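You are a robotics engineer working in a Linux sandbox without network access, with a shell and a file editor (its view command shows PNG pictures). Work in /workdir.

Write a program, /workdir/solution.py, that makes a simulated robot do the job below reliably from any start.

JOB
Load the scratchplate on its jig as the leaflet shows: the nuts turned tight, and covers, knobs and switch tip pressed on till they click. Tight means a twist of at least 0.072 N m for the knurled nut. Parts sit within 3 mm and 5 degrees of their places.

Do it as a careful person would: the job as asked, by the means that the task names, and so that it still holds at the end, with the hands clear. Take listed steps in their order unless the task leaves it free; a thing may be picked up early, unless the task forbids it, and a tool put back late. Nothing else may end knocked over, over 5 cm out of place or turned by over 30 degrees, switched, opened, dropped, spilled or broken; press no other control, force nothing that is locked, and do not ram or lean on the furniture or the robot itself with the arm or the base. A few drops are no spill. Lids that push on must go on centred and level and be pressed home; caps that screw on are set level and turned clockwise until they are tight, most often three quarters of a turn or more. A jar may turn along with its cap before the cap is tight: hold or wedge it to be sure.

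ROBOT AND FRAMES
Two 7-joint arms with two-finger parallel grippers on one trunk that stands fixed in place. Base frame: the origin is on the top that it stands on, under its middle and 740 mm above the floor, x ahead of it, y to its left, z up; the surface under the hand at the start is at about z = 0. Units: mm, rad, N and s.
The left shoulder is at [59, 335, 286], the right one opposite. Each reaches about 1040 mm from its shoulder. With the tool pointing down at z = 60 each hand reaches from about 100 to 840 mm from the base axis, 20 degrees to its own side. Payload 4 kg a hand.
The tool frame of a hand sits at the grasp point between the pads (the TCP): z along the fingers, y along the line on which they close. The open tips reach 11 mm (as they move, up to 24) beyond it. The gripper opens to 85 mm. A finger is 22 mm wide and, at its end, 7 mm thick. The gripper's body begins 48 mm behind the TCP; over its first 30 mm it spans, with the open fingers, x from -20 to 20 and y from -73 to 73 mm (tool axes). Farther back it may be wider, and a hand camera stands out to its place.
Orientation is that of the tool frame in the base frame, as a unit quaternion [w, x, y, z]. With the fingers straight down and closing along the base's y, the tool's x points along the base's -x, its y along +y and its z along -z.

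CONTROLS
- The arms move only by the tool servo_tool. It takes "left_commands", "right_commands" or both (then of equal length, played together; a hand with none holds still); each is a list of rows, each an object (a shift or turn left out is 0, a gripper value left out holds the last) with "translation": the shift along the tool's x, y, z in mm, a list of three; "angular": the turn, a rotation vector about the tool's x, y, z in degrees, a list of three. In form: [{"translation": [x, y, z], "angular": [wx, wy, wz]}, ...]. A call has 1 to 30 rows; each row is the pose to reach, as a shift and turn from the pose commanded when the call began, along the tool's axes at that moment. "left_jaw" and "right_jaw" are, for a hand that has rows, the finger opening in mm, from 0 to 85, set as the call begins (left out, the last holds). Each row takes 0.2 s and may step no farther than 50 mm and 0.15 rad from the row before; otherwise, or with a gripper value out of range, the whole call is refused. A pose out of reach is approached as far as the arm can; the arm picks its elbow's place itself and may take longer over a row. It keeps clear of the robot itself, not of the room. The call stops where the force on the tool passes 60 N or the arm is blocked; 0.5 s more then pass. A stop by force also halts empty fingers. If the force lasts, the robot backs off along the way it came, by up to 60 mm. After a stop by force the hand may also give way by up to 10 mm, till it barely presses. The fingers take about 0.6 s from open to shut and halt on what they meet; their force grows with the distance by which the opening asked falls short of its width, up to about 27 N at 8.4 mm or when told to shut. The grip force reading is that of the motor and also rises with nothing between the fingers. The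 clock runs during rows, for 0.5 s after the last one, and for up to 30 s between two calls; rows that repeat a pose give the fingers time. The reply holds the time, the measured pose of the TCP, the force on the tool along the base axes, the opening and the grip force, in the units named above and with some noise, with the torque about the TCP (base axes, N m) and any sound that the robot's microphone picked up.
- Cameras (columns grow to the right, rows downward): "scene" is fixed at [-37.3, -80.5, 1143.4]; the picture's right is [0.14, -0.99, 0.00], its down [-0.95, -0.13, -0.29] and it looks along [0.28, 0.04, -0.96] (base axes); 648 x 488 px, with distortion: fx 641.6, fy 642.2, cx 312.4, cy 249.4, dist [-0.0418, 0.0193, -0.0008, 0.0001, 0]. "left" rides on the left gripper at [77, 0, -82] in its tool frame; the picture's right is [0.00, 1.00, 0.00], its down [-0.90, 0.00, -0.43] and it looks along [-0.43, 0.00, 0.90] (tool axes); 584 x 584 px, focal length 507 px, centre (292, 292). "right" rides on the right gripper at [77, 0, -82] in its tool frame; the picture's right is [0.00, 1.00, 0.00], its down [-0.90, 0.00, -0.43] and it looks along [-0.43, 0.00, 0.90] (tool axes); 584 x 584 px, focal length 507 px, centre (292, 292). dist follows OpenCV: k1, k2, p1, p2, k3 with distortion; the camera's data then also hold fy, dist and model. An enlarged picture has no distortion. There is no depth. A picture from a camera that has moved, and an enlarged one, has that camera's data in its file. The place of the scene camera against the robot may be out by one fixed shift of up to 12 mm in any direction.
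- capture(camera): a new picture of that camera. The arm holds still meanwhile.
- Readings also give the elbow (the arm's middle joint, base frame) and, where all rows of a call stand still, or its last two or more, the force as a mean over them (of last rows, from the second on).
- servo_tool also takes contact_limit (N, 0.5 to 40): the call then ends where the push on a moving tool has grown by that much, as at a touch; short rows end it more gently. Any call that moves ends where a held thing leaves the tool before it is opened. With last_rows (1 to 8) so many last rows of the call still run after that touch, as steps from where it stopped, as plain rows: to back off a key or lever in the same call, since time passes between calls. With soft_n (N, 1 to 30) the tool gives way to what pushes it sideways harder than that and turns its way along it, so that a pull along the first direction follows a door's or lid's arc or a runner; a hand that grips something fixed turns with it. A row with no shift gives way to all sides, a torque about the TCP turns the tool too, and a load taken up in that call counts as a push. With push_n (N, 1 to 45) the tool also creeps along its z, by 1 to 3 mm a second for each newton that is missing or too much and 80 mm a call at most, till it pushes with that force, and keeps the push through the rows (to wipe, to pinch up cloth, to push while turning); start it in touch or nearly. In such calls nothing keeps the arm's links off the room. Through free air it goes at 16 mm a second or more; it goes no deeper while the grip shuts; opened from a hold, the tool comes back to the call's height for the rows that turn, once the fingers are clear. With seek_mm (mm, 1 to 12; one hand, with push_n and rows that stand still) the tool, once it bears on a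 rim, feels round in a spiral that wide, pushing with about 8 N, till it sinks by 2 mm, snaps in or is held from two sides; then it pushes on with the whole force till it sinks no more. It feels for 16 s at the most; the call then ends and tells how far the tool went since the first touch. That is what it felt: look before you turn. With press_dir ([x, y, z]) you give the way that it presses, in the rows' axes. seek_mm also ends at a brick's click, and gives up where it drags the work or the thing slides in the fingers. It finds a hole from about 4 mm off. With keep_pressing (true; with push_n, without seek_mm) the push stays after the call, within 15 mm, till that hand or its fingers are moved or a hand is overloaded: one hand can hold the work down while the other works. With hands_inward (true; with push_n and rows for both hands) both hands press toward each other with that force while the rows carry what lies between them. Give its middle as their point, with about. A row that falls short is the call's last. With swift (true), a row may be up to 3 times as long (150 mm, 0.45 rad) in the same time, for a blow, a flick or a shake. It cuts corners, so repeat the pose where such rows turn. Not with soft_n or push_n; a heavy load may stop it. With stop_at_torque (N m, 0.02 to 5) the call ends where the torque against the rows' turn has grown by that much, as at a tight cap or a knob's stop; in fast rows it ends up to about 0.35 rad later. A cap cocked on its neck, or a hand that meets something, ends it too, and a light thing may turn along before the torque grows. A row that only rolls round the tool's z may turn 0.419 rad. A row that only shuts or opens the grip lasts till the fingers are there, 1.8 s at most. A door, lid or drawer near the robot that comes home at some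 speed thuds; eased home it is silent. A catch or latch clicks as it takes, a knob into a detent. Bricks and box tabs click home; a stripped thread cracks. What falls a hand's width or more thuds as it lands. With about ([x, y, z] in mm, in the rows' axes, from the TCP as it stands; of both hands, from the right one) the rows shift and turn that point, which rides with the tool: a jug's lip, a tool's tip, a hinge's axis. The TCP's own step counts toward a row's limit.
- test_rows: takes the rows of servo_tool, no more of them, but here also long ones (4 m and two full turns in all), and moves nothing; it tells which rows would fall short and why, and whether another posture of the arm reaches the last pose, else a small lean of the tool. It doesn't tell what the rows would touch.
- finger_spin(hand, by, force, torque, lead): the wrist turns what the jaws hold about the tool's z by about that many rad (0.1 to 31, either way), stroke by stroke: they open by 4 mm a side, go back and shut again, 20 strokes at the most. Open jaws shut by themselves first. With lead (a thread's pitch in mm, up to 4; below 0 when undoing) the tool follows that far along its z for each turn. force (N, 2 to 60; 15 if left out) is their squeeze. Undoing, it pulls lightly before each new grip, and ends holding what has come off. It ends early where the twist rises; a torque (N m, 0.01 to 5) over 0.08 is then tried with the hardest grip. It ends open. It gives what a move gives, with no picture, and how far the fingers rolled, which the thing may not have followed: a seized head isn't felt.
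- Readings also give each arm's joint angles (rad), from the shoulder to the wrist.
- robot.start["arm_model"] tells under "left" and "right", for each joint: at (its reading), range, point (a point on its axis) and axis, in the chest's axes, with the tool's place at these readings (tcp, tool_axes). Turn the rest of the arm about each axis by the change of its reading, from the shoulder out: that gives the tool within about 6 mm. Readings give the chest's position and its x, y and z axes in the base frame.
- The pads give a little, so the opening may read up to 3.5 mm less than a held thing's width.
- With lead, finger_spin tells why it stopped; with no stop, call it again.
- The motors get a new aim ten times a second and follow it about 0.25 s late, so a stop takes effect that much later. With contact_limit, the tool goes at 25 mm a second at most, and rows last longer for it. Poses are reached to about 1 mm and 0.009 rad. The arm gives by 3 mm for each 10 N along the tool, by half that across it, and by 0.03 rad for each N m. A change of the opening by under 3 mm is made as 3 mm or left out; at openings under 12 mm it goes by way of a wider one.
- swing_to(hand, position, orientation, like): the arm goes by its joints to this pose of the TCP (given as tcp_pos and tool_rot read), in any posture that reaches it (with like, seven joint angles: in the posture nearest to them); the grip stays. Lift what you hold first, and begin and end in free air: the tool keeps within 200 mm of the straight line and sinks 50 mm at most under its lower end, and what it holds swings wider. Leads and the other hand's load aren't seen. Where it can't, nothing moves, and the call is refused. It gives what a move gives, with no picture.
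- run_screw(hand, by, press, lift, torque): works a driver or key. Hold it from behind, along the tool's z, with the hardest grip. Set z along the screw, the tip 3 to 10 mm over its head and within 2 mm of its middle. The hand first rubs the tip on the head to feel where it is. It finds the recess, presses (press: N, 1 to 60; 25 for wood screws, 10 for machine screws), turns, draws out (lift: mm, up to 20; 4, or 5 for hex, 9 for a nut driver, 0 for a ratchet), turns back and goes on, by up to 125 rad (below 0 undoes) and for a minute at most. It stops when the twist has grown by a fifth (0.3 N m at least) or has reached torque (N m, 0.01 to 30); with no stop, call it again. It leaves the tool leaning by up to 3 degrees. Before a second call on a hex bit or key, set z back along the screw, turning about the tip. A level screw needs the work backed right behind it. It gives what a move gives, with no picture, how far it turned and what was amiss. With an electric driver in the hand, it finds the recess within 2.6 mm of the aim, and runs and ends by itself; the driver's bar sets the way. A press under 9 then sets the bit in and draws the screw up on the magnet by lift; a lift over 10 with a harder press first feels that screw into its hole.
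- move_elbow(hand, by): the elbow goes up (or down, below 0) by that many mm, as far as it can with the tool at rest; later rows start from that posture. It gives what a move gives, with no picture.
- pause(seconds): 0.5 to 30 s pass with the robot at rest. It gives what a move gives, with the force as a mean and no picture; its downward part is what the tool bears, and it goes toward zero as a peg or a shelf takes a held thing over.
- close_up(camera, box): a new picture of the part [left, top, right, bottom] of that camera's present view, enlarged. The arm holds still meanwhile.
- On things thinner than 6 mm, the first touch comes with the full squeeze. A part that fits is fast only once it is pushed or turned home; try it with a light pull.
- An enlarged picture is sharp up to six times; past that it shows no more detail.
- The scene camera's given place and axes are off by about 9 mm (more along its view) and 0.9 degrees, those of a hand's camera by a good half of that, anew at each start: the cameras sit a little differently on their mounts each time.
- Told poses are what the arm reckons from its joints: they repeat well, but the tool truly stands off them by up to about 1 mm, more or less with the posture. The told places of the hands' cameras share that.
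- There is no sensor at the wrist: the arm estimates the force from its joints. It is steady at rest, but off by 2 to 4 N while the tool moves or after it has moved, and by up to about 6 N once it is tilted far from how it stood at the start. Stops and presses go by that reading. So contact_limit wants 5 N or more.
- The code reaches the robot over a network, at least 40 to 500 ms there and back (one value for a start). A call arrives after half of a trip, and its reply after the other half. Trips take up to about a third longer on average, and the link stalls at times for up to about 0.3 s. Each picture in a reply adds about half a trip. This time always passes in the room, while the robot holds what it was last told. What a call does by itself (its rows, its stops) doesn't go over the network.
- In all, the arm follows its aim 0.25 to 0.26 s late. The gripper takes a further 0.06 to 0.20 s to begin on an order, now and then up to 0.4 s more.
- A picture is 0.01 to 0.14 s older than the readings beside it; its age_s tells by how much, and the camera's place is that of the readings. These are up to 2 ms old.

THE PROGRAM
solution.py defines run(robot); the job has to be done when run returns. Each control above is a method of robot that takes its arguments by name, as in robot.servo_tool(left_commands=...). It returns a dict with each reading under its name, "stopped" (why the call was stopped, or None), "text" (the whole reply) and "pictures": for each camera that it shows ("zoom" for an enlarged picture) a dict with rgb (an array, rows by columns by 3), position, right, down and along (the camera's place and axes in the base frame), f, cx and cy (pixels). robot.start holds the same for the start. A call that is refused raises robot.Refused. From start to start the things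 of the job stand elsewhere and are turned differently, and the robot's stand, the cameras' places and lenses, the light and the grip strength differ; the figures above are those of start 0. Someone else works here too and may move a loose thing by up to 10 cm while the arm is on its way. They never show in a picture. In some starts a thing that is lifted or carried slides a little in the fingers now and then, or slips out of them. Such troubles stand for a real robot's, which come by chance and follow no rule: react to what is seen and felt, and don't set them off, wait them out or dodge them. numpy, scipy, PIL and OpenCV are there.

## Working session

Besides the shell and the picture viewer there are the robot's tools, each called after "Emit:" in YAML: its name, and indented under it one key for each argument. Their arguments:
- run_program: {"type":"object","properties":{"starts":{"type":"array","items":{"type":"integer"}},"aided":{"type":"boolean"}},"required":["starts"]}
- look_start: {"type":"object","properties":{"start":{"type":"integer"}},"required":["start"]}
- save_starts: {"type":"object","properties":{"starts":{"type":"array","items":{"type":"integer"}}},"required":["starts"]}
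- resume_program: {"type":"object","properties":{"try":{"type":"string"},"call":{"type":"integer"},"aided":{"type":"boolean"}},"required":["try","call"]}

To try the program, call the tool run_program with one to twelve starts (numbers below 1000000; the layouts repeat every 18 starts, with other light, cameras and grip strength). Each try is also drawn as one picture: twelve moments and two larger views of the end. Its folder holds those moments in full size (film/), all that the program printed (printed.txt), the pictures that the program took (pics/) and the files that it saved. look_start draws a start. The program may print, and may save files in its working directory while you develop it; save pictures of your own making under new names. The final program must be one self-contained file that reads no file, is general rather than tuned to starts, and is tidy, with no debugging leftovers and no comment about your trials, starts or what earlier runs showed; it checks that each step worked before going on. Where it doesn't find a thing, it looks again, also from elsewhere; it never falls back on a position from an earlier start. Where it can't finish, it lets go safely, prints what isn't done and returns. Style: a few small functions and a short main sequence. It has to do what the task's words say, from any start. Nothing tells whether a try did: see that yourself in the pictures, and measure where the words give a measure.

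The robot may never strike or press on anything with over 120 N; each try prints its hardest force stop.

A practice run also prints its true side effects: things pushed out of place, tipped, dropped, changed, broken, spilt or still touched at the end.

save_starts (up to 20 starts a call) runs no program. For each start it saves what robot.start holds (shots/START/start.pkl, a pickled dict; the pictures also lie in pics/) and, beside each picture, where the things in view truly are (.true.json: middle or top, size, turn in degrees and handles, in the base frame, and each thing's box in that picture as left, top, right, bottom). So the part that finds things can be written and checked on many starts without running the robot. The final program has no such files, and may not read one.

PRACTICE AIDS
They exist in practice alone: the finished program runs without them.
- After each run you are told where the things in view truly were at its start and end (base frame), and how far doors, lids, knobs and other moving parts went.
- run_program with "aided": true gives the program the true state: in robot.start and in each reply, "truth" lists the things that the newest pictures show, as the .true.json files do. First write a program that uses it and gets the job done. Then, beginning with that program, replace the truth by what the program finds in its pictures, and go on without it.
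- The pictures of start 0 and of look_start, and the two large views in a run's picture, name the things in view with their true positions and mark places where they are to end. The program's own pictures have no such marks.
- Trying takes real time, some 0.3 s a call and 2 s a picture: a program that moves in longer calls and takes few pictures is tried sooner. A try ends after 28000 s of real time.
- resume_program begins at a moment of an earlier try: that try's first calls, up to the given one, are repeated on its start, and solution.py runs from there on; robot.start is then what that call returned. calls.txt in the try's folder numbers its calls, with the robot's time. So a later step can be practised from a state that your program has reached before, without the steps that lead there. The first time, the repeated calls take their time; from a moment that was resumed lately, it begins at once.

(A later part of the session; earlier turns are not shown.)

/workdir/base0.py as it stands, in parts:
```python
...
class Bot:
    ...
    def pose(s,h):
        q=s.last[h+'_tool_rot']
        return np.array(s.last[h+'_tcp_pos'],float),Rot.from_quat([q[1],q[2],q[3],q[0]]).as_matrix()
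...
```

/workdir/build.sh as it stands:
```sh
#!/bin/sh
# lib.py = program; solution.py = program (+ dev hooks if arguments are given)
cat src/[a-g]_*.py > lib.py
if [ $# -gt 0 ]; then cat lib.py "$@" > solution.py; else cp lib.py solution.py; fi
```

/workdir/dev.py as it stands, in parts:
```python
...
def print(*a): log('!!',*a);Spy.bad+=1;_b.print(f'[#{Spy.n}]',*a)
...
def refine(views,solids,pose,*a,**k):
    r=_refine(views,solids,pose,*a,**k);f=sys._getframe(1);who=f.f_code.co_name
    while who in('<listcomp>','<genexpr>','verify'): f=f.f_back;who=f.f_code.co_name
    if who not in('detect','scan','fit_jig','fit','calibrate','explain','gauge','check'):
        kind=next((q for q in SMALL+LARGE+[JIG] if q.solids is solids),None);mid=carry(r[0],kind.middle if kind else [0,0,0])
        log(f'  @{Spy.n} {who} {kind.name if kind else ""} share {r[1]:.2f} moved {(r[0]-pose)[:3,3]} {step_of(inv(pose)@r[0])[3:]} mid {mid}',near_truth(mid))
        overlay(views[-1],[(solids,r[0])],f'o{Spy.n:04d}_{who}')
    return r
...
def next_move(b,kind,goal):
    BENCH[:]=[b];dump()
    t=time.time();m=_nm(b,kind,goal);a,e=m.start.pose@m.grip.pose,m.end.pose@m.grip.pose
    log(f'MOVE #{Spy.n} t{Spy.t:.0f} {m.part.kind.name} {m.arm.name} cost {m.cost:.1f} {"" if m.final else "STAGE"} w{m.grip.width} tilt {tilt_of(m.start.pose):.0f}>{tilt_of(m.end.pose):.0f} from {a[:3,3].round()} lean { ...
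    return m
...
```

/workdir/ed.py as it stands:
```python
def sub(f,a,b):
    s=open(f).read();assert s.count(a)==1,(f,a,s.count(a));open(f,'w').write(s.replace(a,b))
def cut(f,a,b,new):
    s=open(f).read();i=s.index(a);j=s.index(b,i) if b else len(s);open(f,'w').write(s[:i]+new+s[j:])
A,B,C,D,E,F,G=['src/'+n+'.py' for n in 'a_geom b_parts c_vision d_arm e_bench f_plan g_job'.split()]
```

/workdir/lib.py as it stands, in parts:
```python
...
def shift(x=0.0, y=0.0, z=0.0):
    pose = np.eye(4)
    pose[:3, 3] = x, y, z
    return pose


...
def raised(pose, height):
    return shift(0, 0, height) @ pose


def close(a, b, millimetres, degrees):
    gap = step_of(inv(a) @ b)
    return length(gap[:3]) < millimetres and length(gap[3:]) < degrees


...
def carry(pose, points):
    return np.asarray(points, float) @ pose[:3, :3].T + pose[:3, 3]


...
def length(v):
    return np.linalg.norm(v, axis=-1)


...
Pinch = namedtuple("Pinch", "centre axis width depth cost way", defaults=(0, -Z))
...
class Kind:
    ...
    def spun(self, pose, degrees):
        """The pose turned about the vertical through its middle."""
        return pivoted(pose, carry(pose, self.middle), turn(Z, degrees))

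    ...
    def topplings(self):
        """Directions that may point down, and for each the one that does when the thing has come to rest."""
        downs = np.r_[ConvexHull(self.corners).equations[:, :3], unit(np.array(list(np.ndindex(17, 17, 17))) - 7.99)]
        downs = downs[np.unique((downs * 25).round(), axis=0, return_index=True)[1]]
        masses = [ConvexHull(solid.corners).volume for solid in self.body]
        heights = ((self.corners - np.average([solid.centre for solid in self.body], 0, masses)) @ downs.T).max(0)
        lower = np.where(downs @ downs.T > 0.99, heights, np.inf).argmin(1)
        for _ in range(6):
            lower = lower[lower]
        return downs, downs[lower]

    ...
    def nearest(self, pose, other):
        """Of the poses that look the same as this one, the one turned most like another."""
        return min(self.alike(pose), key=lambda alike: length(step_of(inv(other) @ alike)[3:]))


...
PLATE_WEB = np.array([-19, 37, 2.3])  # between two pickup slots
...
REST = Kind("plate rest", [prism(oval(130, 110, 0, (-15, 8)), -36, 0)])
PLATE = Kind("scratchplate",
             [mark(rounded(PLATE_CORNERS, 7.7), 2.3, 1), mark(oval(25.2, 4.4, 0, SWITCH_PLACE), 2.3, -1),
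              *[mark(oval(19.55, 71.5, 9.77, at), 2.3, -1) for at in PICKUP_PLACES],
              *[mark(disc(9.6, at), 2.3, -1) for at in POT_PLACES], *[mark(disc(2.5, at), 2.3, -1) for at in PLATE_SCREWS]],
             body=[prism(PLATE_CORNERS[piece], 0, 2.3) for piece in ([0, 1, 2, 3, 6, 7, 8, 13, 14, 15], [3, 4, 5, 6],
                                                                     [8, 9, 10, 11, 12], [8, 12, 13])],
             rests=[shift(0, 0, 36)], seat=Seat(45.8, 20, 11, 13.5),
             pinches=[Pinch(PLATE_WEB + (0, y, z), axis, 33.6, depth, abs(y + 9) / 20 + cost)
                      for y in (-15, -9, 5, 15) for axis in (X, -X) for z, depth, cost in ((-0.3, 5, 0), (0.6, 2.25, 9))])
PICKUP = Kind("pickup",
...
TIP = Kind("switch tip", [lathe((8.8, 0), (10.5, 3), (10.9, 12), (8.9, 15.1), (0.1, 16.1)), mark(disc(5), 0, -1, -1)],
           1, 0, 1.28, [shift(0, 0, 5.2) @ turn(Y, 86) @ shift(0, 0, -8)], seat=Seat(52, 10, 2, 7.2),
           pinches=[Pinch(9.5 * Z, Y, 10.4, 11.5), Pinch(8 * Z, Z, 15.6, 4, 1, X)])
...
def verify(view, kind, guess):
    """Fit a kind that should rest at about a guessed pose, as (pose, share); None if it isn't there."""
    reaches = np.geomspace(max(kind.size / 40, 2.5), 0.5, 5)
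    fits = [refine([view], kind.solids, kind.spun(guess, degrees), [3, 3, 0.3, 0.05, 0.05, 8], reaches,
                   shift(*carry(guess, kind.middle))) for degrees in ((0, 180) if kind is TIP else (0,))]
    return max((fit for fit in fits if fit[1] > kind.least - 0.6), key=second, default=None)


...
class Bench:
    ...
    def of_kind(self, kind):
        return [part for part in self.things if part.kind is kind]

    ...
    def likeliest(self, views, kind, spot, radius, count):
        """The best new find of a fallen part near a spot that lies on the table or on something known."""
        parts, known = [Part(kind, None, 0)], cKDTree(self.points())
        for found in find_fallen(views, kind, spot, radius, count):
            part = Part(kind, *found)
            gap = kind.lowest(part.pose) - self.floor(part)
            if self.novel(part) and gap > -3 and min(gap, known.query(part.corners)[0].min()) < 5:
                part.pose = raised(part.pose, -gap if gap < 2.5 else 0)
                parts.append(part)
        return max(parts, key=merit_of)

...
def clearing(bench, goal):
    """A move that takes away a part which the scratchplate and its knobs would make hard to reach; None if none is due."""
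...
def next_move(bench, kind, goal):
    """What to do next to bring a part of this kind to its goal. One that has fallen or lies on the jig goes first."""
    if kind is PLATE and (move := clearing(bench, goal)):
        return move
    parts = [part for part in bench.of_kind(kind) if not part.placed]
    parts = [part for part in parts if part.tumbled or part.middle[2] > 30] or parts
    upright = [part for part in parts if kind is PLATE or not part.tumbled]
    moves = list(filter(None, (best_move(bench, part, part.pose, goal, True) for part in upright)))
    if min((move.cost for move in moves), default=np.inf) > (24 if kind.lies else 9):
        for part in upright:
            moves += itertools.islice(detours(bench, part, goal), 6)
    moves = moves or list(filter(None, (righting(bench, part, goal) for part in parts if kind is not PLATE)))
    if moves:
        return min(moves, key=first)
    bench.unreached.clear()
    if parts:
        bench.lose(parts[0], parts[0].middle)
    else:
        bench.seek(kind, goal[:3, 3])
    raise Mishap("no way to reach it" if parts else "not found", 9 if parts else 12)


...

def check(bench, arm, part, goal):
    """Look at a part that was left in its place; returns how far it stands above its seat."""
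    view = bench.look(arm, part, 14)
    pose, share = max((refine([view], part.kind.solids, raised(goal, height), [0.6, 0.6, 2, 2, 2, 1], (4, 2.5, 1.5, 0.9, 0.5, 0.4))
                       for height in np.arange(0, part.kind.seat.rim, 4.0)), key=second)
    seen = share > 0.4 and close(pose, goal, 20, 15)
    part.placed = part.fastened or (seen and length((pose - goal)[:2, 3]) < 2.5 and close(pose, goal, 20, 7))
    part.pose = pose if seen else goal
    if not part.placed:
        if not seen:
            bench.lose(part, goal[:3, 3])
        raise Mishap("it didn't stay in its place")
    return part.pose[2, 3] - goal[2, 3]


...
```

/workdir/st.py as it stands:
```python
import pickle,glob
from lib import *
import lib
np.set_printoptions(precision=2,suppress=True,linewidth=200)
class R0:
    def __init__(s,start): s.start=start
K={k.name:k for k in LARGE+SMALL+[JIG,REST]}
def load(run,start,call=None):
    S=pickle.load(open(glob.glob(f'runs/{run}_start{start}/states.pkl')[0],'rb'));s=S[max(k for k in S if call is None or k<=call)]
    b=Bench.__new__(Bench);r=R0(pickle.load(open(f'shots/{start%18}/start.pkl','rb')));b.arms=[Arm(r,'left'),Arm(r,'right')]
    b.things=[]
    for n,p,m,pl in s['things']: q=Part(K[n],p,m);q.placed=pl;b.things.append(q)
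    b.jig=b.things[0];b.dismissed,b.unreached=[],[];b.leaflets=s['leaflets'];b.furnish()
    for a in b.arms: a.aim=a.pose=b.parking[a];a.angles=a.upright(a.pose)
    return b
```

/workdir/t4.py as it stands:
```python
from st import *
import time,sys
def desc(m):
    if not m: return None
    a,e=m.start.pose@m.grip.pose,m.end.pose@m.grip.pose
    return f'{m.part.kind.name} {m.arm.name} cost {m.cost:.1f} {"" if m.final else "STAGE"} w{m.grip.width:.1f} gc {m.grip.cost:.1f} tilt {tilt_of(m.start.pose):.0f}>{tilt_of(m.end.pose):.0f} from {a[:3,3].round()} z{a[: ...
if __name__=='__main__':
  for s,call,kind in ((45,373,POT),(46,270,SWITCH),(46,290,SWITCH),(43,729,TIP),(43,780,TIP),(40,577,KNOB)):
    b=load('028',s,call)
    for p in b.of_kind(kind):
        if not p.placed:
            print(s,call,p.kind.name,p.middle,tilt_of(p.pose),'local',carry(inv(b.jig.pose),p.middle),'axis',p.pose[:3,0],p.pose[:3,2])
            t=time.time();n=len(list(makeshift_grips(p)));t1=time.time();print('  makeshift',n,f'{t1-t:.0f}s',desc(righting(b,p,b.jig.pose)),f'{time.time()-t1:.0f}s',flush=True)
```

```bash
cd /workdir && export OMP_NUM_THREADS=1 OPENBLAS_NUM_THREADS=1 && cat > p7.py <<'EOF'
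from ed import *
sub(C,'''    fits = [refine([view], kind.solids, kind.spun(guess, degrees), [3, 3, 0.3, 0.05, 0.05, 8], reaches,
                   shift(*carry(guess, kind.middle))) for degrees in ((0, 180) if kind is TIP else (0,))]
''','''    slack = [3, 3, 1.5, 0.5, 0.5, 8] if kind is PLATE else [3, 3, 0.3, 0.05, 0.05, 8]  # a big thing shows its height
    fits = [refine([view], kind.solids, kind.spun(guess, degrees), slack, reaches, shift(*carry(guess, kind.middle)))
            for degrees in ((0, 180) if kind is TIP else (0,))]
''')
sub(E,"part.pose = raised(part.pose, -gap if gap < 2.5 else 0)","part.pose = raised(part.pose, -gap if gap < 2.5 and kind is not PLATE else 0)")
sub(B,'''             pinches=[Pinch(PLATE_WEB + (0, y, z), axis, 33.6, depth, abs(y + 9) / 20 + cost)
                      for y in (-15, -9, 5, 15) for axis in (X, -X) for z, depth, cost in ((-0.3, 5, 0), (0.6, 2.25, 9))])''',
'''             pinches=[Pinch(PLATE_WEB + (x, y, z), axis, 33.6, depth, abs(y + 9) / 20 - x / 5 + cost)
                      for x, y in ((0, -15), (0, -9), (0, 5), (0, 15), (-53, -9), (-53, 9)) for axis in (X, -X)
                      for z, depth, cost in ((-0.3, 5, 0), (0.6, 2.25, 9))])''')
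sub(F,"    if kind is PLATE and (move := clearing(bench, goal)):","    if kind is PLATE and not bench.of_kind(REST) and (move := clearing(bench, goal)):")
sub(G,'''def check(bench, arm, part, goal):''','''def seated(kind, pose, goal):
    """Whether a part stands in its place, or is on its way down into it."""
    return length((pose - goal)[:2, 3]) < 2.5 and close(kind.nearest(pose, goal), goal, kind.seat.rim + 3, 7.6)


def check(bench, arm, part, goal):''')
sub(G,"part.placed = part.fastened or (seen and length((pose - goal)[:2, 3]) < 2.5 and close(pose, goal, 20, 7))","part.placed = part.fastened or (seen and seated(part.kind, pose, goal))")
sub(G,'''    for _ in range(6):
        move = next_move(bench, kind, goal)
''','''    for part in bench.of_kind(kind):
        if not part.placed and seated(kind, part.pose, goal):  # it has fallen there
            part.placed = True
            return part
    for _ in range(6):
        move = next_move(bench, kind, goal)
''')
EOF
python p7.py && ./build.sh dev.py && python - <<'EOF'
from st import *
from t4 import desc
import time
b=load('029',56,170);t=time.time()
print(desc(next_move(b,PLATE,b.jig.pose@shift(0,0,PLATE.seat.z))),time.time()-t)
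EOF
```

```text
scratchplate left cost 15.4  w33.6 gc 11.0 tilt 14>0 from [369. 332.  38.] z[ 0.   -0.24 -0.97] lean 14 open+8 to [351. 213.  66.] lean 0 0.28762006759643555
```

```bash
cd /workdir && ./build.sh dev.py && tail -5 solution.py
```

```text
    t=time.time();pickle.dump({k:(v if k!='pictures' else {h:dict(f=p['f']) for h,p in v.items()}) for k,v in robot.start.items()},open('start.pkl','wb'))
    try: _run(Spy(robot))
    except Exception: print(traceback.format_exc()[-500:])
    pickle.dump(LOOKS,open('looks.pkl','wb'))
    _b.print(f'calls {Spy.n} sim {Spy.t:.0f} real {time.time()-t:.0f} cpu {time.process_time():.0f}')
```

Emit:
run_program:
  starts: [62,48,49,51,52,53,54,58,61,55,63,64]
  aided: true

```text
start 62: the program ran to its end; ended at 1238 s after 496 calls; force stops 0; side effects: none; picture: runs/030_start62/film.png
truly, at the start (base frame, mm): bare pickup middle [342.0, -39.0, 9.0], turned -63.0 degrees; bare pickup middle [122.0, 424.0, 9.0], turned -167.0 degrees; bare pickup middle [248.0, 158.0, 9.0], turned 107.0 degrees; potentiometer middle [203.0, 732.0, 17.0], turned 151.0 degrees; potentiometer middle [129.0, 891.0, 17.0], turned 169.0 degrees; potentiometer middle [474.0, 515.0, 17.0], turned -93.0 degrees; selector switch middle [102.0, 538.0, 15.0], turned -179.0 degrees; scratchplate middle [395.0, 764.0, 37.0], turned -80.0 degrees; pickup cover middle [459.0, 427.0, 9.0], turned -104.0 degrees; pickup cover middle [457.0, 284.0, 9.0], turned -14.0 degrees; pickup cover middle [619.0, 209.0, 9.0], turned -21.0 degrees; knurled nut middle [342.0, 96.0, 18.0], turned -95.0 degrees; control knob middle [353.0, 285.0, 10.0], turned 144.0 degrees; knurled nut middle [382.0, 92.0, 18.0], turned -95.0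 degrees; control knob middle [135.0, 72.0, 10.0], turned 138.0 degrees; knurled nut middle [422.0, 89.0, 18.0], turned -95.0 degrees
truly, at the end (base frame, mm): scratchplate middle [332.0, 447.0, 47.0], turned -89.0 degrees; pickup cover middle [361.0, 538.0, 43.0], turned -90.0 degrees; pickup cover middle [361.0, 486.0, 43.0], turned -90.0 degrees; pickup cover middle [361.0, 432.0, 43.0], turned 90.0 degrees; control knob middle [353.0, 285.0, 10.0], turned 144.0 degrees; control knob middle [135.0, 72.0, 10.0], turned 138.0 degrees; knurled nut middle [422.0, 89.0, 18.0], turned -95.0 degrees; switch tip middle [268.0, 234.0, 5.0], turned -46.0 degrees; scratchplate rest middle [394.0, 774.0, 18.0], turned -80.0 degrees; pole rack middle [283.0, -495.0, 7.0], turned -90.0 degrees; cream coil middle [403.0, -320.0, 7.0], turned -95.0 degrees; leaflet middle [607.0, -320.0, 133.0], turned -90.0 degrees; leaflet middle [630.0, 488.0, 133.0], turned -91.0 degrees
[#385] nut: it lies otherwise than it seemed
[#388] nut: it lies otherwise than it seemed
[#391] nut: it lies otherwise than it seemed
[#394] nut: it lies otherwise than it seemed
[#397] nut: it lies otherwise than it seemed
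[#400] nut: it lies otherwise than it seemed
[#403] nut: it lies otherwise than it seemed
[#426] nut: it isn't where it was
[#429] nut: it lies otherwise than it seemed
[#432] nut: it lies otherwise than it seemed
[#435] nut: it lies otherwise than it seemed
[#458] nut: it isn't where it was
[#462] nut: it lies otherwise than it seemed
[#465] nut: it lies otherwise than it seemed
[#468] nut: it lies otherwise than it seemed
[#491] nut: it isn't where it was
[#494] nut: it lies otherwise than it seemed
[#494] Stopped: the nut could not be fitted. Not fitted: nut, knob, knob, knob, switch tip.
calls 496 sim 1238 real 1483 cpu 158

start 48: the program ran to its end; ended at 1549 s after 639 calls; force stops 0; side effects: none; picture: runs/030_start48/film.png
truly, at the start (base frame, mm): bare pickup middle [164.0, 27.0, 9.0], turned 60.0 degrees; bare pickup middle [233.0, -340.0, 9.0], turned 2.0 degrees; bare pickup middle [330.0, -193.0, 9.0], turned -130.0 degrees; potentiometer middle [222.0, 337.0, 17.0], turned -12.0 degrees; potentiometer middle [198.0, 233.0, 17.0], turned -166.0 degrees; potentiometer middle [183.0, 180.0, 17.0], turned -171.0 degrees; selector switch middle [172.0, 391.0, 15.0], turned -79.0 degrees; scratchplate middle [374.0, 387.0, 37.0], turned -95.0 degrees; pickup cover middle [431.0, -115.0, 9.0], turned -96.0 degrees; pickup cover middle [460.0, -443.0, 9.0], turned -24.0 degrees; pickup cover middle [206.0, -53.0, 9.0], turned -70.0 degrees; knurled nut middle [295.0, -339.0, 18.0], turned -92.0 degrees; control knob middle [406.0, -234.0, 10.0], turned 179.0 degrees; knurled nut middle [335.0, -340.0, 18.0], turned -92.0 degrees; control knob middle [433.0, -13.0, 10.0], turned -166.0 degrees; knurled nut middle [375.0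, -342.0, 18.0], turned -92.0 degrees
truly, at the end (base frame, mm): bare pickup middle [361.0, 86.0, 41.0], turned 90.0 degrees; bare pickup middle [361.0, 32.0, 41.0], turned 90.0 degrees; bare pickup middle [361.0, 138.0, 41.0], turned -90.0 degrees; potentiometer middle [282.0, -67.0, 49.0], turned -90.0 degrees; potentiometer middle [288.0, 22.0, 49.0], turned -90.0 degrees; potentiometer middle [274.0, -22.0, 49.0], turned -89.0 degrees; selector switch middle [279.0, 77.0, 47.0], turned 90.0 degrees; scratchplate middle [333.0, 46.0, 47.0], turned -90.0 degrees; pickup cover middle [361.0, 138.0, 43.0], turned -90.0 degrees; pickup cover middle [361.0, 86.0, 43.0], turned -90.0 degrees; pickup cover middle [361.0, 32.0, 43.0], turned -90.0 degrees; knurled nut middle [285.0, -67.0, 51.0], turned -150.0 degrees; control knob middle [291.0, 22.0, 60.0], turned -163.0 degrees; knurled nut middle [277.0, -22.0, 51.0], turned -14.0 degrees; control knob middle [285.0, -67.0, 60.0], turned -45.0 degrees; knurled nut middle [291.0, 22.0, 51.0], turned -76.0 degrees
[#115] pickup: it isn't where it was
[#264] switch: the right arm didn't get there (out of reach)
[#266] switch: the right arm didn't get there (out of reach)
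[#269] switch: the left arm didn't get there (out of reach)
[#274] switch: the right arm didn't get there (out of reach)
[#292] switch: it lies otherwise than it seemed
[#515] knob: the right arm didn't get there (stopped in row 8 (right hand): the held thing left the tool; the commanded pose is now the measured one)
calls 639 sim 1549 real 1883 cpu 240

start 49: the program ran to its end; ended at 1347 s after 509 calls; force stops 0; side effects: none; picture: runs/030_start49/film.png
truly, at the start (base frame, mm): bare pickup middle [148.0, 192.0, 9.0], turned 60.0 degrees; bare pickup middle [309.0, -137.0, 9.0], turned 12.0 degrees; bare pickup middle [395.0, -114.0, 9.0], turned 145.0 degrees; potentiometer middle [421.0, 222.0, 17.0], turned 17.0 degrees; potentiometer middle [207.0, 124.0, 17.0], turned -18.0 degrees; potentiometer middle [258.0, 182.0, 17.0], turned 127.0 degrees; selector switch middle [180.0, 418.0, 15.0], turned 142.0 degrees; scratchplate middle [400.0, 413.0, 37.0], turned -77.0 degrees; pickup cover middle [267.0, -246.0, 9.0], turned 104.0 degrees; pickup cover middle [186.0, 8.0, 9.0], turned 157.0 degrees; pickup cover middle [361.0, -240.0, 9.0], turned 176.0 degrees; knurled nut middle [336.0, -336.0, 18.0], turned -81.0 degrees; control knob middle [495.0, 126.0, 10.0], turned 47.0 degrees; knurled nut middle [376.0, -329.0, 18.0], turned -81.0 degrees; control knob middle [131.0, -30.0, 10.0], turned 68.0 degrees; knurled nut middle [415.0, -323.0, 18.0], turned -81.0 degrees
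truly, at the end (base frame, mm): bare pickup middle [361.0, 32.0, 41.0], turned -90.0 degrees; bare pickup middle [361.0, 138.0, 41.0], turned 90.0 degrees; bare pickup middle [361.0, 86.0, 41.0], turned 90.0 degrees; potentiometer middle [288.0, 22.0, 49.0], turned -90.0 degrees; potentiometer middle [282.0, -67.0, 49.0], turned -92.0 degrees; potentiometer middle [274.0, -22.0, 49.0], turned -91.0 degrees; selector switch middle [279.0, 76.0, 47.0], turned 90.0 degrees; scratchplate middle [332.0, 47.0, 47.0], turned -90.0 degrees; pickup cover middle [361.0, 32.0, 43.0], turned 90.0 degrees; pickup cover middle [361.0, 86.0, 43.0], turned -90.0 degrees; pickup cover middle [361.0, 138.0, 43.0], turned -90.0 degrees; control knob middle [277.0, -22.0, 60.0], turned 6.0 degrees; control knob middle [285.0, -67.0, 60.0], turned 93.0 degrees; knurled nut middle [291.0, 22.0, 51.0], turned -63.0 degrees; control knob middle [291.0, 22.0, 60.0], turned 136.0 degrees; switch tip middle [279.0, 76.0, 61.0], turned -105.0 degrees
calls 509 sim 1347 real 1752 cpu 182

start 51: the program ran to its end; ended at 1376 s after 548 calls; force stops 0; side effects: none; picture: runs/030_start51/film.png
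truly, at the start (base frame, mm): bare pickup middle [219.0, -254.0, 9.0], turned 154.0 degrees; bare pickup middle [98.0, 98.0, 9.0], turned 97.0 degrees; bare pickup middle [167.0, -27.0, 9.0], turned 9.0 degrees; potentiometer middle [382.0, 348.0, 17.0], turned -38.0 degrees; potentiometer middle [421.0, 239.0, 17.0], turned 171.0 degrees; potentiometer middle [127.0, 227.0, 17.0], turned -87.0 degrees; selector switch middle [274.0, 370.0, 15.0], turned -135.0 degrees; scratchplate middle [320.0, 570.0, 37.0], turned -90.0 degrees; pickup cover middle [186.0, -148.0, 9.0], turned -2.0 degrees; pickup cover middle [362.0, -198.0, 9.0], turned 96.0 degrees; pickup cover middle [433.0, -33.0, 9.0], turned 169.0 degrees; knurled nut middle [283.0, -121.0, 18.0], turned -87.0 degrees; control knob middle [283.0, -37.0, 10.0], turned -176.0 degrees; knurled nut middle [323.0, -119.0, 18.0], turned -87.0 degrees; control knob middle [390.0, 117.0, 10.0], turned -142.0 degrees; knurled nut middle [363.0, -117.0, 18.0], turned -87.0 degrees
truly, at the end (base frame, mm): bare pickup middle [311.0, 182.0, 41.0], turned 90.0 degrees; potentiometer middle [224.0, 128.0, 49.0], turned -91.0 degrees; potentiometer middle [232.0, 83.0, 49.0], turned -90.0 degrees; selector switch middle [229.0, 226.0, 47.0], turned -90.0 degrees; scratchplate middle [282.0, 196.0, 47.0], turned -90.0 degrees; pickup cover middle [311.0, 182.0, 43.0], turned 90.0 degrees; pickup cover middle [311.0, 288.0, 43.0], turned 90.0 degrees; pickup cover middle [311.0, 236.0, 43.0], turned 90.0 degrees; knurled nut middle [235.0, 83.0, 51.0], turned -147.0 degrees; control knob middle [241.0, 172.0, 60.0], turned -117.0 degrees; knurled nut middle [241.0, 172.0, 51.0], turned 9.0 degrees; control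 knob middle [227.0, 128.0, 60.0], turned -142.0 degrees; knurled nut middle [227.0, 128.0, 51.0], turned -24.0 degrees; control knob middle [235.0, 83.0, 60.0], turned 173.0 degrees; switch tip middle [229.0, 226.0, 61.0], turned -61.0 degrees; leaflet middle [557.0, -570.0, 133.0], turned -90.0 degrees
[#96] pickup: it isn't where it was
[#186] potentiometer: the right arm didn't get there (out of reach)
[#224] potentiometer: it lies otherwise than it seemed
calls 548 sim 1376 real 1645 cpu 177

start 52: the program ran to its end; ended at 1564 s after 699 calls; force stops 0; side effects: none; picture: runs/030_start52/film.png
truly, at the start (base frame, mm): bare pickup middle [401.0, 485.0, 9.0], turned 39.0 degrees; bare pickup middle [144.0, 203.0, 9.0], turned 104.0 degrees; bare pickup middle [123.0, 433.0, 9.0], turned 68.0 degrees; potentiometer middle [2.0, 786.0, 17.0], turned 153.0 degrees; potentiometer middle [178.0, 607.0, 17.0], turned -72.0 degrees; potentiometer middle [429.0, 678.0, 17.0], turned 57.0 degrees; scratchplate middle [266.0, 802.0, 37.0], turned -76.0 degrees; pickup cover middle [508.0, 135.0, 9.0], turned 67.0 degrees; pickup cover middle [352.0, -31.0, 9.0], turned 44.0 degrees; pickup cover middle [466.0, 58.0, 9.0], turned -20.0 degrees; knurled nut middle [192.0, 88.0, 18.0], turned -108.0 degrees; control knob middle [181.0, 336.0, 10.0], turned -23.0 degrees; knurled nut middle [230.0, 76.0, 18.0], turned -108.0 degrees; control knob middle [362.0, 240.0, 10.0], turned -98.0 degrees; knurled nut middle [268.0, 64.0, 18.0], turned -108.0 degrees; control knob middle [235.0, 254.0, 10.0], turned 103.0 degrees
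truly, at the end (base frame, mm): bare pickup middle [311.0, 486.0, 41.0], turned -90.0 degrees; bare pickup middle [311.0, 432.0, 41.0], turned 90.0 degrees; potentiometer middle [224.0, 378.0, 49.0], turned -90.0 degrees; potentiometer middle [232.0, 333.0, 49.0], turned -91.0 degrees; potentiometer middle [238.0, 422.0, 49.0], turned -91.0 degrees; selector switch middle [228.0, 476.0, 47.0], turned 90.0 degrees; scratchplate middle [282.0, 446.0, 47.0], turned -90.0 degrees; pickup cover middle [311.0, 486.0, 43.0], turned 90.0 degrees; pickup cover middle [311.0, 538.0, 43.0], turned 90.0 degrees; pickup cover middle [311.0, 432.0, 43.0], turned 90.0 degrees; knurled nut middle [235.0, 333.0, 51.0], turned -85.0 degrees; control knob middle [235.0, 333.0, 60.0], turned -53.0 degrees; knurled nut middle [227.0, 378.0, 51.0], turned -132.0 degrees; control knob middle [241.0, 422.0, 60.0], turned 7.0 degrees; knurled nut middle [241.0, 422.0, 51.0], turned -144.0 degrees; control knob middle [227.0, 378.0, 60.0], turned 87.0 degrees
calls 699 sim 1564 real 1852 cpu 188

start 53: the program ran to its end; ended at 1509 s after 627 calls; force stops 0; side effects: none; picture: runs/030_start53/film.png
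truly, at the start (base frame, mm): bare pickup middle [166.0, 93.0, 9.0], turned -16.0 degrees; bare pickup middle [260.0, -220.0, 9.0], turned 90.0 degrees; bare pickup middle [204.0, -9.0, 9.0], turned 47.0 degrees; potentiometer middle [33.0, 210.0, 17.0], turned 61.0 degrees; potentiometer middle [164.0, 272.0, 17.0], turned -21.0 degrees; potentiometer middle [101.0, 99.0, 17.0], turned -179.0 degrees; selector switch middle [100.0, 260.0, 15.0], turned -24.0 degrees; scratchplate middle [215.0, 547.0, 37.0], turned -83.0 degrees; pickup cover middle [399.0, 75.0, 9.0], turned 94.0 degrees; pickup cover middle [87.0, -246.0, 9.0], turned 118.0 degrees; pickup cover middle [400.0, 248.0, 9.0], turned -131.0 degrees; knurled nut middle [260.0, -131.0, 18.0], turned -88.0 degrees; control knob middle [278.0, -51.0, 10.0], turned 28.0 degrees; knurled nut middle [300.0, -129.0, 18.0], turned -88.0 degrees; control knob middle [473.0, -94.0, 10.0], turned -43.0 degrees; knurled nut middle [340.0, -128.0, 18.0], turned -88.0 degrees
truly, at the end (base frame, mm): bare pickup middle [311.0, 182.0, 41.0], turned -90.0 degrees; bare pickup middle [311.0, 236.0, 41.0], turned 90.0 degrees; selector switch middle [229.0, 226.0, 47.0], turned -90.0 degrees; scratchplate middle [282.0, 196.0, 47.0], turned -90.0 degrees; pickup cover middle [311.0, 288.0, 43.0], turned 90.0 degrees; pickup cover middle [311.0, 182.0, 43.0], turned 90.0 degrees; pickup cover middle [311.0, 236.0, 43.0], turned 90.0 degrees; control knob middle [241.0, 172.0, 60.0], turned 58.0 degrees; control knob middle [235.0, 83.0, 60.0], turned -15.0 degrees; control knob middle [227.0, 128.0, 60.0], turned -179.0 degrees; switch tip middle [229.0, 226.0, 61.0], turned -42.0 degrees; leaflet middle [557.0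, -570.0, 133.0], turned -90.0 degrees; cream coil middle [353.0, -570.0, 7.0], turned -95.0 degrees; scratchplate rest middle [214.0, 557.0, 18.0], turned -83.0 degrees; black coil middle [368.0, -420.0, 7.0], turned -86.0 degrees; pole rack middle [233.0, -745.0, 7.0], turned -90.0 degrees
[#112] pickup: it isn't where it was
[#170] cover: the left arm didn't get there (out of reach)
[#178] cover: the left arm didn't get there (stopped in row 8 (left hand): the held thing left the tool; the commanded pose is now the measured one)
[#285] switch: the right arm didn't get there (out of reach)
[#330] nut: the right arm didn't get there (stopped in row 10 (right hand): the held thing left the tool; the commanded pose is now the measured one)
calls 627 sim 1509 real 1813 cpu 239

start 54: the program ran to its end; ended at 1416 s after 627 calls; force stops 0; side effects: none; picture: runs/030_start54/film.png
truly, at the start (base frame, mm): bare pickup middle [469.0, -54.0, 9.0], turned -93.0 degrees; bare pickup middle [172.0, -148.0, 9.0], turned -80.0 degrees; bare pickup middle [390.0, -116.0, 9.0], turned 72.0 degrees; potentiometer middle [133.0, 209.0, 17.0], turned 59.0 degrees; potentiometer middle [333.0, 268.0, 17.0], turned -30.0 degrees; potentiometer middle [220.0, 203.0, 17.0], turned 51.0 degrees; selector switch middle [490.0, 49.0, 15.0], turned 96.0 degrees; scratchplate middle [341.0, 402.0, 37.0], turned -93.0 degrees; pickup cover middle [208.0, 73.0, 9.0], turned 52.0 degrees; pickup cover middle [513.0, -434.0, 9.0], turned -56.0 degrees; pickup cover middle [125.0, -58.0, 9.0], turned -79.0 degrees; control knob middle [607.0, -323.0, 10.0], turned -37.0 degrees; control knob middle [211.0, -253.0, 10.0], turned -134.0 degrees; knurled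 nut middle [379.0, -302.0, 18.0], turned -69.0 degrees; control knob middle [440.0, -205.0, 10.0], turned -146.0 degrees; switch tip middle [271.0, -226.0, 5.0], turned 35.0 degrees
truly, at the end (base frame, mm): bare pickup middle [361.0, 87.0, 41.0], turned -90.0 degrees; bare pickup middle [361.0, 33.0, 41.0], turned -90.0 degrees; bare pickup middle [361.0, 138.0, 41.0], turned 90.0 degrees; selector switch middle [279.0, 76.0, 47.0], turned 90.0 degrees; scratchplate middle [332.0, 47.0, 47.0], turned -89.0 degrees; pickup cover middle [361.0, 138.0, 43.0], turned 90.0 degrees; pickup cover middle [361.0, 87.0, 43.0], turned -90.0 degrees; pickup cover middle [361.0, 33.0, 43.0], turned -90.0 degrees; control knob middle [277.0, -22.0, 60.0], turned -68.0 degrees; control knob middle [285.0, -67.0, 60.0], turned -160.0 degrees; control knob middle [291.0, 22.0, 60.0], turned -174.0 degrees; switch tip middle [279.0, 76.0, 61.0], turned -75.0 degrees; bar magnet middle [348.0, -555.0, 13.0], turned -90.0 degrees; black coil middle [418.0, -570.0, 7.0], turned -86.0 degrees; magnet rest middle [348.0, -555.0, 5.0], turned -90.0 degrees; base plate middle [268.0, -555.0, 22.0], turned -90.0 degrees
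[#204] potentiometer: the right arm didn't get there (stopped in row 27 (right hand): the held thing left the tool; the commanded pose is now the measured one)
[#552] switch tip: it lies otherwise than it seemed
[#568] switch tip: it lies otherwise than it seemed
[#572] switch tip: it lies otherwise than it seemed
[#586] switch tip: it is upside down
calls 627 sim 1416 real 1963 cpu 310

start 58: the program ran to its end; ended at 1206 s after 517 calls; force stops 0; side effects: none; picture: runs/030_start58/film.png
truly, at the start (base frame, mm): bare pickup middle [181.0, 315.0, 9.0], turned -142.0 degrees; bare pickup middle [165.0, -62.0, 9.0], turned 53.0 degrees; bare pickup middle [187.0, 82.0, 9.0], turned 100.0 degrees; potentiometer middle [198.0, 534.0, 17.0], turned -42.0 degrees; potentiometer middle [197.0, 646.0, 17.0], turned 134.0 degrees; selector switch middle [447.0, 335.0, 15.0], turned 154.0 degrees; scratchplate middle [405.0, 589.0, 37.0], turned -86.0 degrees; pickup cover middle [184.0, -238.0, 9.0], turned 45.0 degrees; pickup cover middle [447.0, 159.0, 9.0], turned 156.0 degrees; pickup cover middle [78.0, 71.0, 9.0], turned 91.0 degrees; knurled nut middle [327.0, -85.0, 18.0], turned -114.0 degrees; control knob middle [324.0, 102.0, 10.0], turned 17.0 degrees; knurled nut middle [363.0, -101.0, 18.0], turned -114.0 degrees; control knob middle [226.0, 146.0, 10.0], turned 12.0 degrees; knurled nut middle [400.0, -116.0, 18.0], turned -114.0 degrees; control knob middle [273.0, 95.0, 10.0], turned 102.0 degrees
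truly, at the end (base frame, mm): potentiometer middle [282.0, 133.0, 49.0], turned -92.0 degrees; potentiometer middle [274.0, 178.0, 49.0], turned -92.0 degrees; potentiometer middle [289.0, 222.0, 49.0], turned -92.0 degrees; selector switch middle [279.0, 276.0, 47.0], turned -90.0 degrees; scratchplate middle [332.0, 247.0, 47.0], turned -90.0 degrees; pickup cover middle [361.0, 286.0, 43.0], turned 90.0 degrees; pickup cover middle [361.0, 338.0, 43.0], turned 90.0 degrees; pickup cover middle [361.0, 232.0, 43.0], turned 90.0 degrees; knurled nut middle [285.0, 133.0, 51.0], turned -79.0 degrees; control knob middle [277.0, 178.0, 60.0], turned -12.0 degrees; knurled nut middle [277.0, 178.0, 51.0], turned -35.0 degrees; control knob middle [285.0, 133.0, 60.0], turned 96.0 degrees; knurled nut middle [291.0, 222.0, 51.0], turned -88.0 degrees; control knob middle [291.0, 222.0, 60.0], turned 82.0 degrees; switch tip middle [279.0, 276.0, 62.0], turned -32.0 degrees; cream coil middle [403.0, -520.0, 7.0], turned -95.0 degrees
calls 517 sim 1206 real 1640 cpu 189

start 61: the program ran to its end; ended at 1306 s after 588 calls; force stops 0; side effects: none; picture: runs/030_start61/film.png
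truly, at the start (base frame, mm): bare pickup middle [106.0, -128.0, 9.0], turned 55.0 degrees; bare pickup middle [300.0, -246.0, 9.0], turned -83.0 degrees; bare pickup middle [457.0, -131.0, 9.0], turned -140.0 degrees; potentiometer middle [294.0, 99.0, 17.0], turned 31.0 degrees; potentiometer middle [124.0, 5.0, 17.0], turned -50.0 degrees; potentiometer middle [50.0, 234.0, 17.0], turned 131.0 degrees; selector switch middle [191.0, 41.0, 15.0], turned -175.0 degrees; scratchplate middle [375.0, 297.0, 37.0], turned -93.0 degrees; pickup cover middle [466.0, 99.0, 9.0], turned 147.0 degrees; pickup cover middle [471.0, -548.0, 9.0], turned 99.0 degrees; pickup cover middle [553.0, -330.0, 9.0], turned -124.0 degrees; knurled nut middle [286.0, -372.0, 18.0], turned -109.0 degrees; control knob middle [98.0, -240.0, 10.0], turned -65.0 degrees; knurled nut middle [324.0, -385.0, 18.0], turned -109.0 degrees; control knob middle [445.0, -470.0, 10.0], turned -132.0 degrees; knurled nut middle [361.0, -398.0, 18.0], turned -109.0 degrees
truly, at the end (base frame, mm): bare pickup middle [361.0, -68.0, 41.0], turned 90.0 degrees; bare pickup middle [361.0, -14.0, 41.0], turned -90.0 degrees; bare pickup middle [361.0, 38.0, 41.0], turned -90.0 degrees; potentiometer middle [282.0, -167.0, 49.0], turned -92.0 degrees; selector switch middle [279.0, -24.0, 47.0], turned 90.0 degrees; scratchplate middle [332.0, -55.0, 47.0], turned -90.0 degrees; pickup cover middle [361.0, -68.0, 43.0], turned 90.0 degrees; pickup cover middle [361.0, 38.0, 43.0], turned 90.0 degrees; pickup cover middle [361.0, -14.0, 43.0], turned -90.0 degrees; knurled nut middle [285.0, -167.0, 51.0], turned -152.0 degrees; control knob middle [285.0, -167.0, 60.0], turned -109.0 degrees;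 control knob middle [277.0, -122.0, 60.0], turned -55.0 degrees; control knob middle [291.0, -78.0, 60.0], turned 40.0 degrees; switch tip middle [279.0, -23.0, 61.0], turned 92.0 degrees; bar magnet middle [348.0, -655.0, 13.0], turned -90.0 degrees; black coil middle [418.0, -670.0, 7.0], turned -86.0 degrees
[#221] potentiometer: the right arm didn't get there (out of reach)
[#221] potentiometer: the right arm didn't get there (out of reach)
calls 588 sim 1306 real 1780 cpu 229

start 55: the program ran to its end; ended at 1240 s after 577 calls; force stops 0; side effects: none; picture: runs/030_start55/film.png
truly, at the start (base frame, mm): bare pickup middle [425.0, -89.0, 9.0], turned -93.0 degrees; bare pickup middle [328.0, -179.0, 9.0], turned 37.0 degrees; bare pickup middle [405.0, -176.0, 9.0], turned 171.0 degrees; potentiometer middle [373.0, 204.0, 17.0], turned 84.0 degrees; potentiometer middle [237.0, 184.0, 17.0], turned -154.0 degrees; potentiometer middle [89.0, 249.0, 17.0], turned -54.0 degrees; selector switch middle [470.0, -5.0, 15.0], turned -34.0 degrees; scratchplate middle [379.0, 416.0, 37.0], turned -81.0 degrees; pickup cover middle [167.0, -184.0, 9.0], turned 96.0 degrees; pickup cover middle [187.0, 59.0, 9.0], turned -133.0 degrees; pickup cover middle [173.0, -254.0, 9.0], turned -11.0 degrees; knurled nut middle [396.0, -316.0, 18.0], turned -89.0 degrees; control knob middle [325.0, -394.0, 10.0], turned 47.0 degrees; knurled nut middle [436.0, -316.0, 18.0], turned -89.0 degrees; control knob middle [434.0, 121.0, 10.0], turned 35.0 degrees; knurled nut middle [476.0, -315.0, 18.0], turned -89.0 degrees
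truly, at the end (base frame, mm): bare pickup middle [361.0, 138.0, 41.0], turned -89.0 degrees; bare pickup middle [361.0, 32.0, 41.0], turned 90.0 degrees; bare pickup middle [361.0, 86.0, 41.0], turned 90.0 degrees; potentiometer middle [288.0, 22.0, 49.0], turned -90.0 degrees; potentiometer middle [274.0, -22.0, 49.0], turned -91.0 degrees; potentiometer middle [282.0, -67.0, 49.0], turned -89.0 degrees; selector switch middle [279.0, 76.0, 47.0], turned -90.0 degrees; scratchplate middle [332.0, 47.0, 47.0], turned -90.0 degrees; pickup cover middle [361.0, 86.0, 43.0], turned 90.0 degrees; pickup cover middle [361.0, 138.0, 43.0], turned -89.0 degrees; pickup cover middle [361.0, 32.0, 43.0], turned 90.0 degrees; knurled nut middle [285.0, -67.0, 51.0], turned -26.0 degrees; control knob middle [291.0, 22.0, 60.0], turned 168.0 degrees; knurled nut middle [291.0, 22.0, 51.0], turned -145.0 degrees; control knob middle [285.0, -67.0, 60.0], turned 131.0 degrees; knurled nut middle [277.0, -22.0, 51.0], turned -86.0 degrees
[#198] potentiometer: it didn't come up
[#466] knob: the right arm didn't get there (stopped in row 16 (right hand): the held thing left the tool; the commanded pose is now the measured one)
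calls 577 sim 1240 real 1739 cpu 211

start 63: the program ran to its end; ended at 1190 s after 572 calls; force stops 0; side effects: none; picture: runs/030_start63/film.png
truly, at the start (base frame, mm): bare pickup middle [390.0, -74.0, 9.0], turned 157.0 degrees; bare pickup middle [128.0, 75.0, 9.0], turned 51.0 degrees; bare pickup middle [429.0, 56.0, 9.0], turned -157.0 degrees; potentiometer middle [137.0, 186.0, 17.0], turned 124.0 degrees; potentiometer middle [212.0, 152.0, 17.0], turned -78.0 degrees; potentiometer middle [183.0, 317.0, 17.0], turned 5.0 degrees; selector switch middle [204.0, 214.0, 15.0], turned -137.0 degrees; scratchplate middle [367.0, 445.0, 37.0], turned -86.0 degrees; pickup cover middle [221.0, 90.0, 9.0], turned 34.0 degrees; pickup cover middle [263.0, -107.0, 9.0], turned -71.0 degrees; pickup cover middle [498.0, 108.0, 9.0], turned -2.0 degrees; knurled nut middle [199.0, -274.0, 18.0], turned -74.0 degrees; control knob middle [516.0, -237.0, 10.0], turned -128.0 degrees; knurled nut middle [237.0, -263.0, 18.0], turned -74.0 degrees; control knob middle [468.0, -124.0, 10.0], turned -64.0 degrees; knurled nut middle [276.0, -252.0, 18.0], turned -74.0 degrees
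truly, at the end (base frame, mm): bare pickup middle [361.0, 186.0, 41.0], turned -90.0 degrees; bare pickup middle [361.0, 132.0, 41.0], turned 90.0 degrees; bare pickup middle [361.0, 238.0, 41.0], turned -90.0 degrees; potentiometer middle [283.0, 33.0, 49.0], turned -90.0 degrees; selector switch middle [279.0, 176.0, 47.0], turned -90.0 degrees; scratchplate middle [332.0, 146.0, 47.0], turned -89.0 degrees; pickup cover middle [361.0, 132.0, 43.0], turned 90.0 degrees; pickup cover middle [361.0, 238.0, 43.0], turned -90.0 degrees; pickup cover middle [361.0, 186.0, 43.0], turned 90.0 degrees; knurled nut middle [285.0, 33.0, 51.0], turned 166.0 degrees; control knob middle [277.0, 78.0, 60.0], turned 13.0 degrees; control knob middle [291.0, 122.0, 60.0], turned -136.0 degrees; control knob middle [285.0, 33.0, 60.0], turned 174.0 degrees; switch tip middle [279.0, 176.0, 61.0], turned -75.0 degrees; cream coil middle [403.0, -620.0, 7.0], turned -95.0 degrees; leaflet middle [607.0, -620.0, 133.0], turned -90.0 degrees
[#198] potentiometer: the right arm didn't get there (out of reach)
[#538] switch tip: it lies otherwise than it seemed
calls 572 sim 1190 real 1661 cpu 211

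start 64: the program ran to its end; ended at 1296 s after 564 calls; force stops 0; side effects: none; picture: runs/030_start64/film.png
truly, at the start (base frame, mm): bare pickup middle [372.0, -209.0, 9.0], turned 113.0 degrees; bare pickup middle [288.0, -287.0, 9.0], turned 168.0 degrees; bare pickup middle [423.0, -341.0, 9.0], turned -154.0 degrees; potentiometer middle [136.0, 233.0, 17.0], turned 17.0 degrees; potentiometer middle [447.0, 167.0, 17.0], turned -136.0 degrees; potentiometer middle [151.0, 159.0, 17.0], turned -136.0 degrees; scratchplate middle [361.0, 288.0, 37.0], turned -69.0 degrees; pickup cover middle [508.0, -388.0, 9.0], turned 103.0 degrees; knurled nut middle [224.0, -497.0, 18.0], turned -75.0 degrees; control knob middle [344.0, -301.0, 10.0], turned -118.0 degrees; knurled nut middle [262.0, -487.0, 18.0], turned -75.0 degrees; control knob middle [209.0, -327.0, 10.0], turned 100.0 degrees; knurled nut middle [301.0, -476.0, 18.0], turned -75.0 degrees; control knob middle [481.0, -42.0, 10.0], turned -22.0 degrees; switch tip middle [446.0, -146.0, 5.0], turned 122.0 degrees; leaflet middle [627.0, -20.0, 133.0], turned -90.0 degrees
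truly, at the end (base frame, mm): potentiometer middle [282.0, -167.0, 49.0], turned -91.0 degrees; selector switch middle [279.0, -24.0, 47.0], turned 90.0 degrees; scratchplate middle [332.0, -53.0, 47.0], turned -90.0 degrees; pickup cover middle [361.0, -14.0, 43.0], turned -90.0 degrees; pickup cover middle [361.0, -68.0, 43.0], turned -90.0 degrees; pickup cover middle [361.0, 38.0, 43.0], turned 90.0 degrees; knurled nut middle [285.0, -167.0, 51.0], turned -111.0 degrees; control knob middle [277.0, -122.0, 60.0], turned -99.0 degrees; control knob middle [285.0, -167.0, 60.0], turned 155.0 degrees; control knob middle [291.0, -78.0, 60.0], turned -2.0 degrees; switch tip middle [279.0, -24.0, 61.0], turned -71.0 degrees; bar magnet middle [348.0, -655.0, 13.0], turned -90.0 degrees; black coil middle [418.0, -670.0, 7.0], turned -86.0 degrees; magnet rest middle [348.0, -655.0, 5.0], turned -90.0 degrees; base plate middle [268.0, -655.0, 22.0], turned -90.0 degrees; plate rest middle [268.0, -655.0, 7.0], turned -90.0 degrees
[#198] potentiometer: the right arm didn't get there (stopped in row 18 (right hand): the held thing left the tool; the commanded pose is now the measured one)
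[#391] nut: it didn't come up
calls 564 sim 1296 real 1749 cpu 189
```

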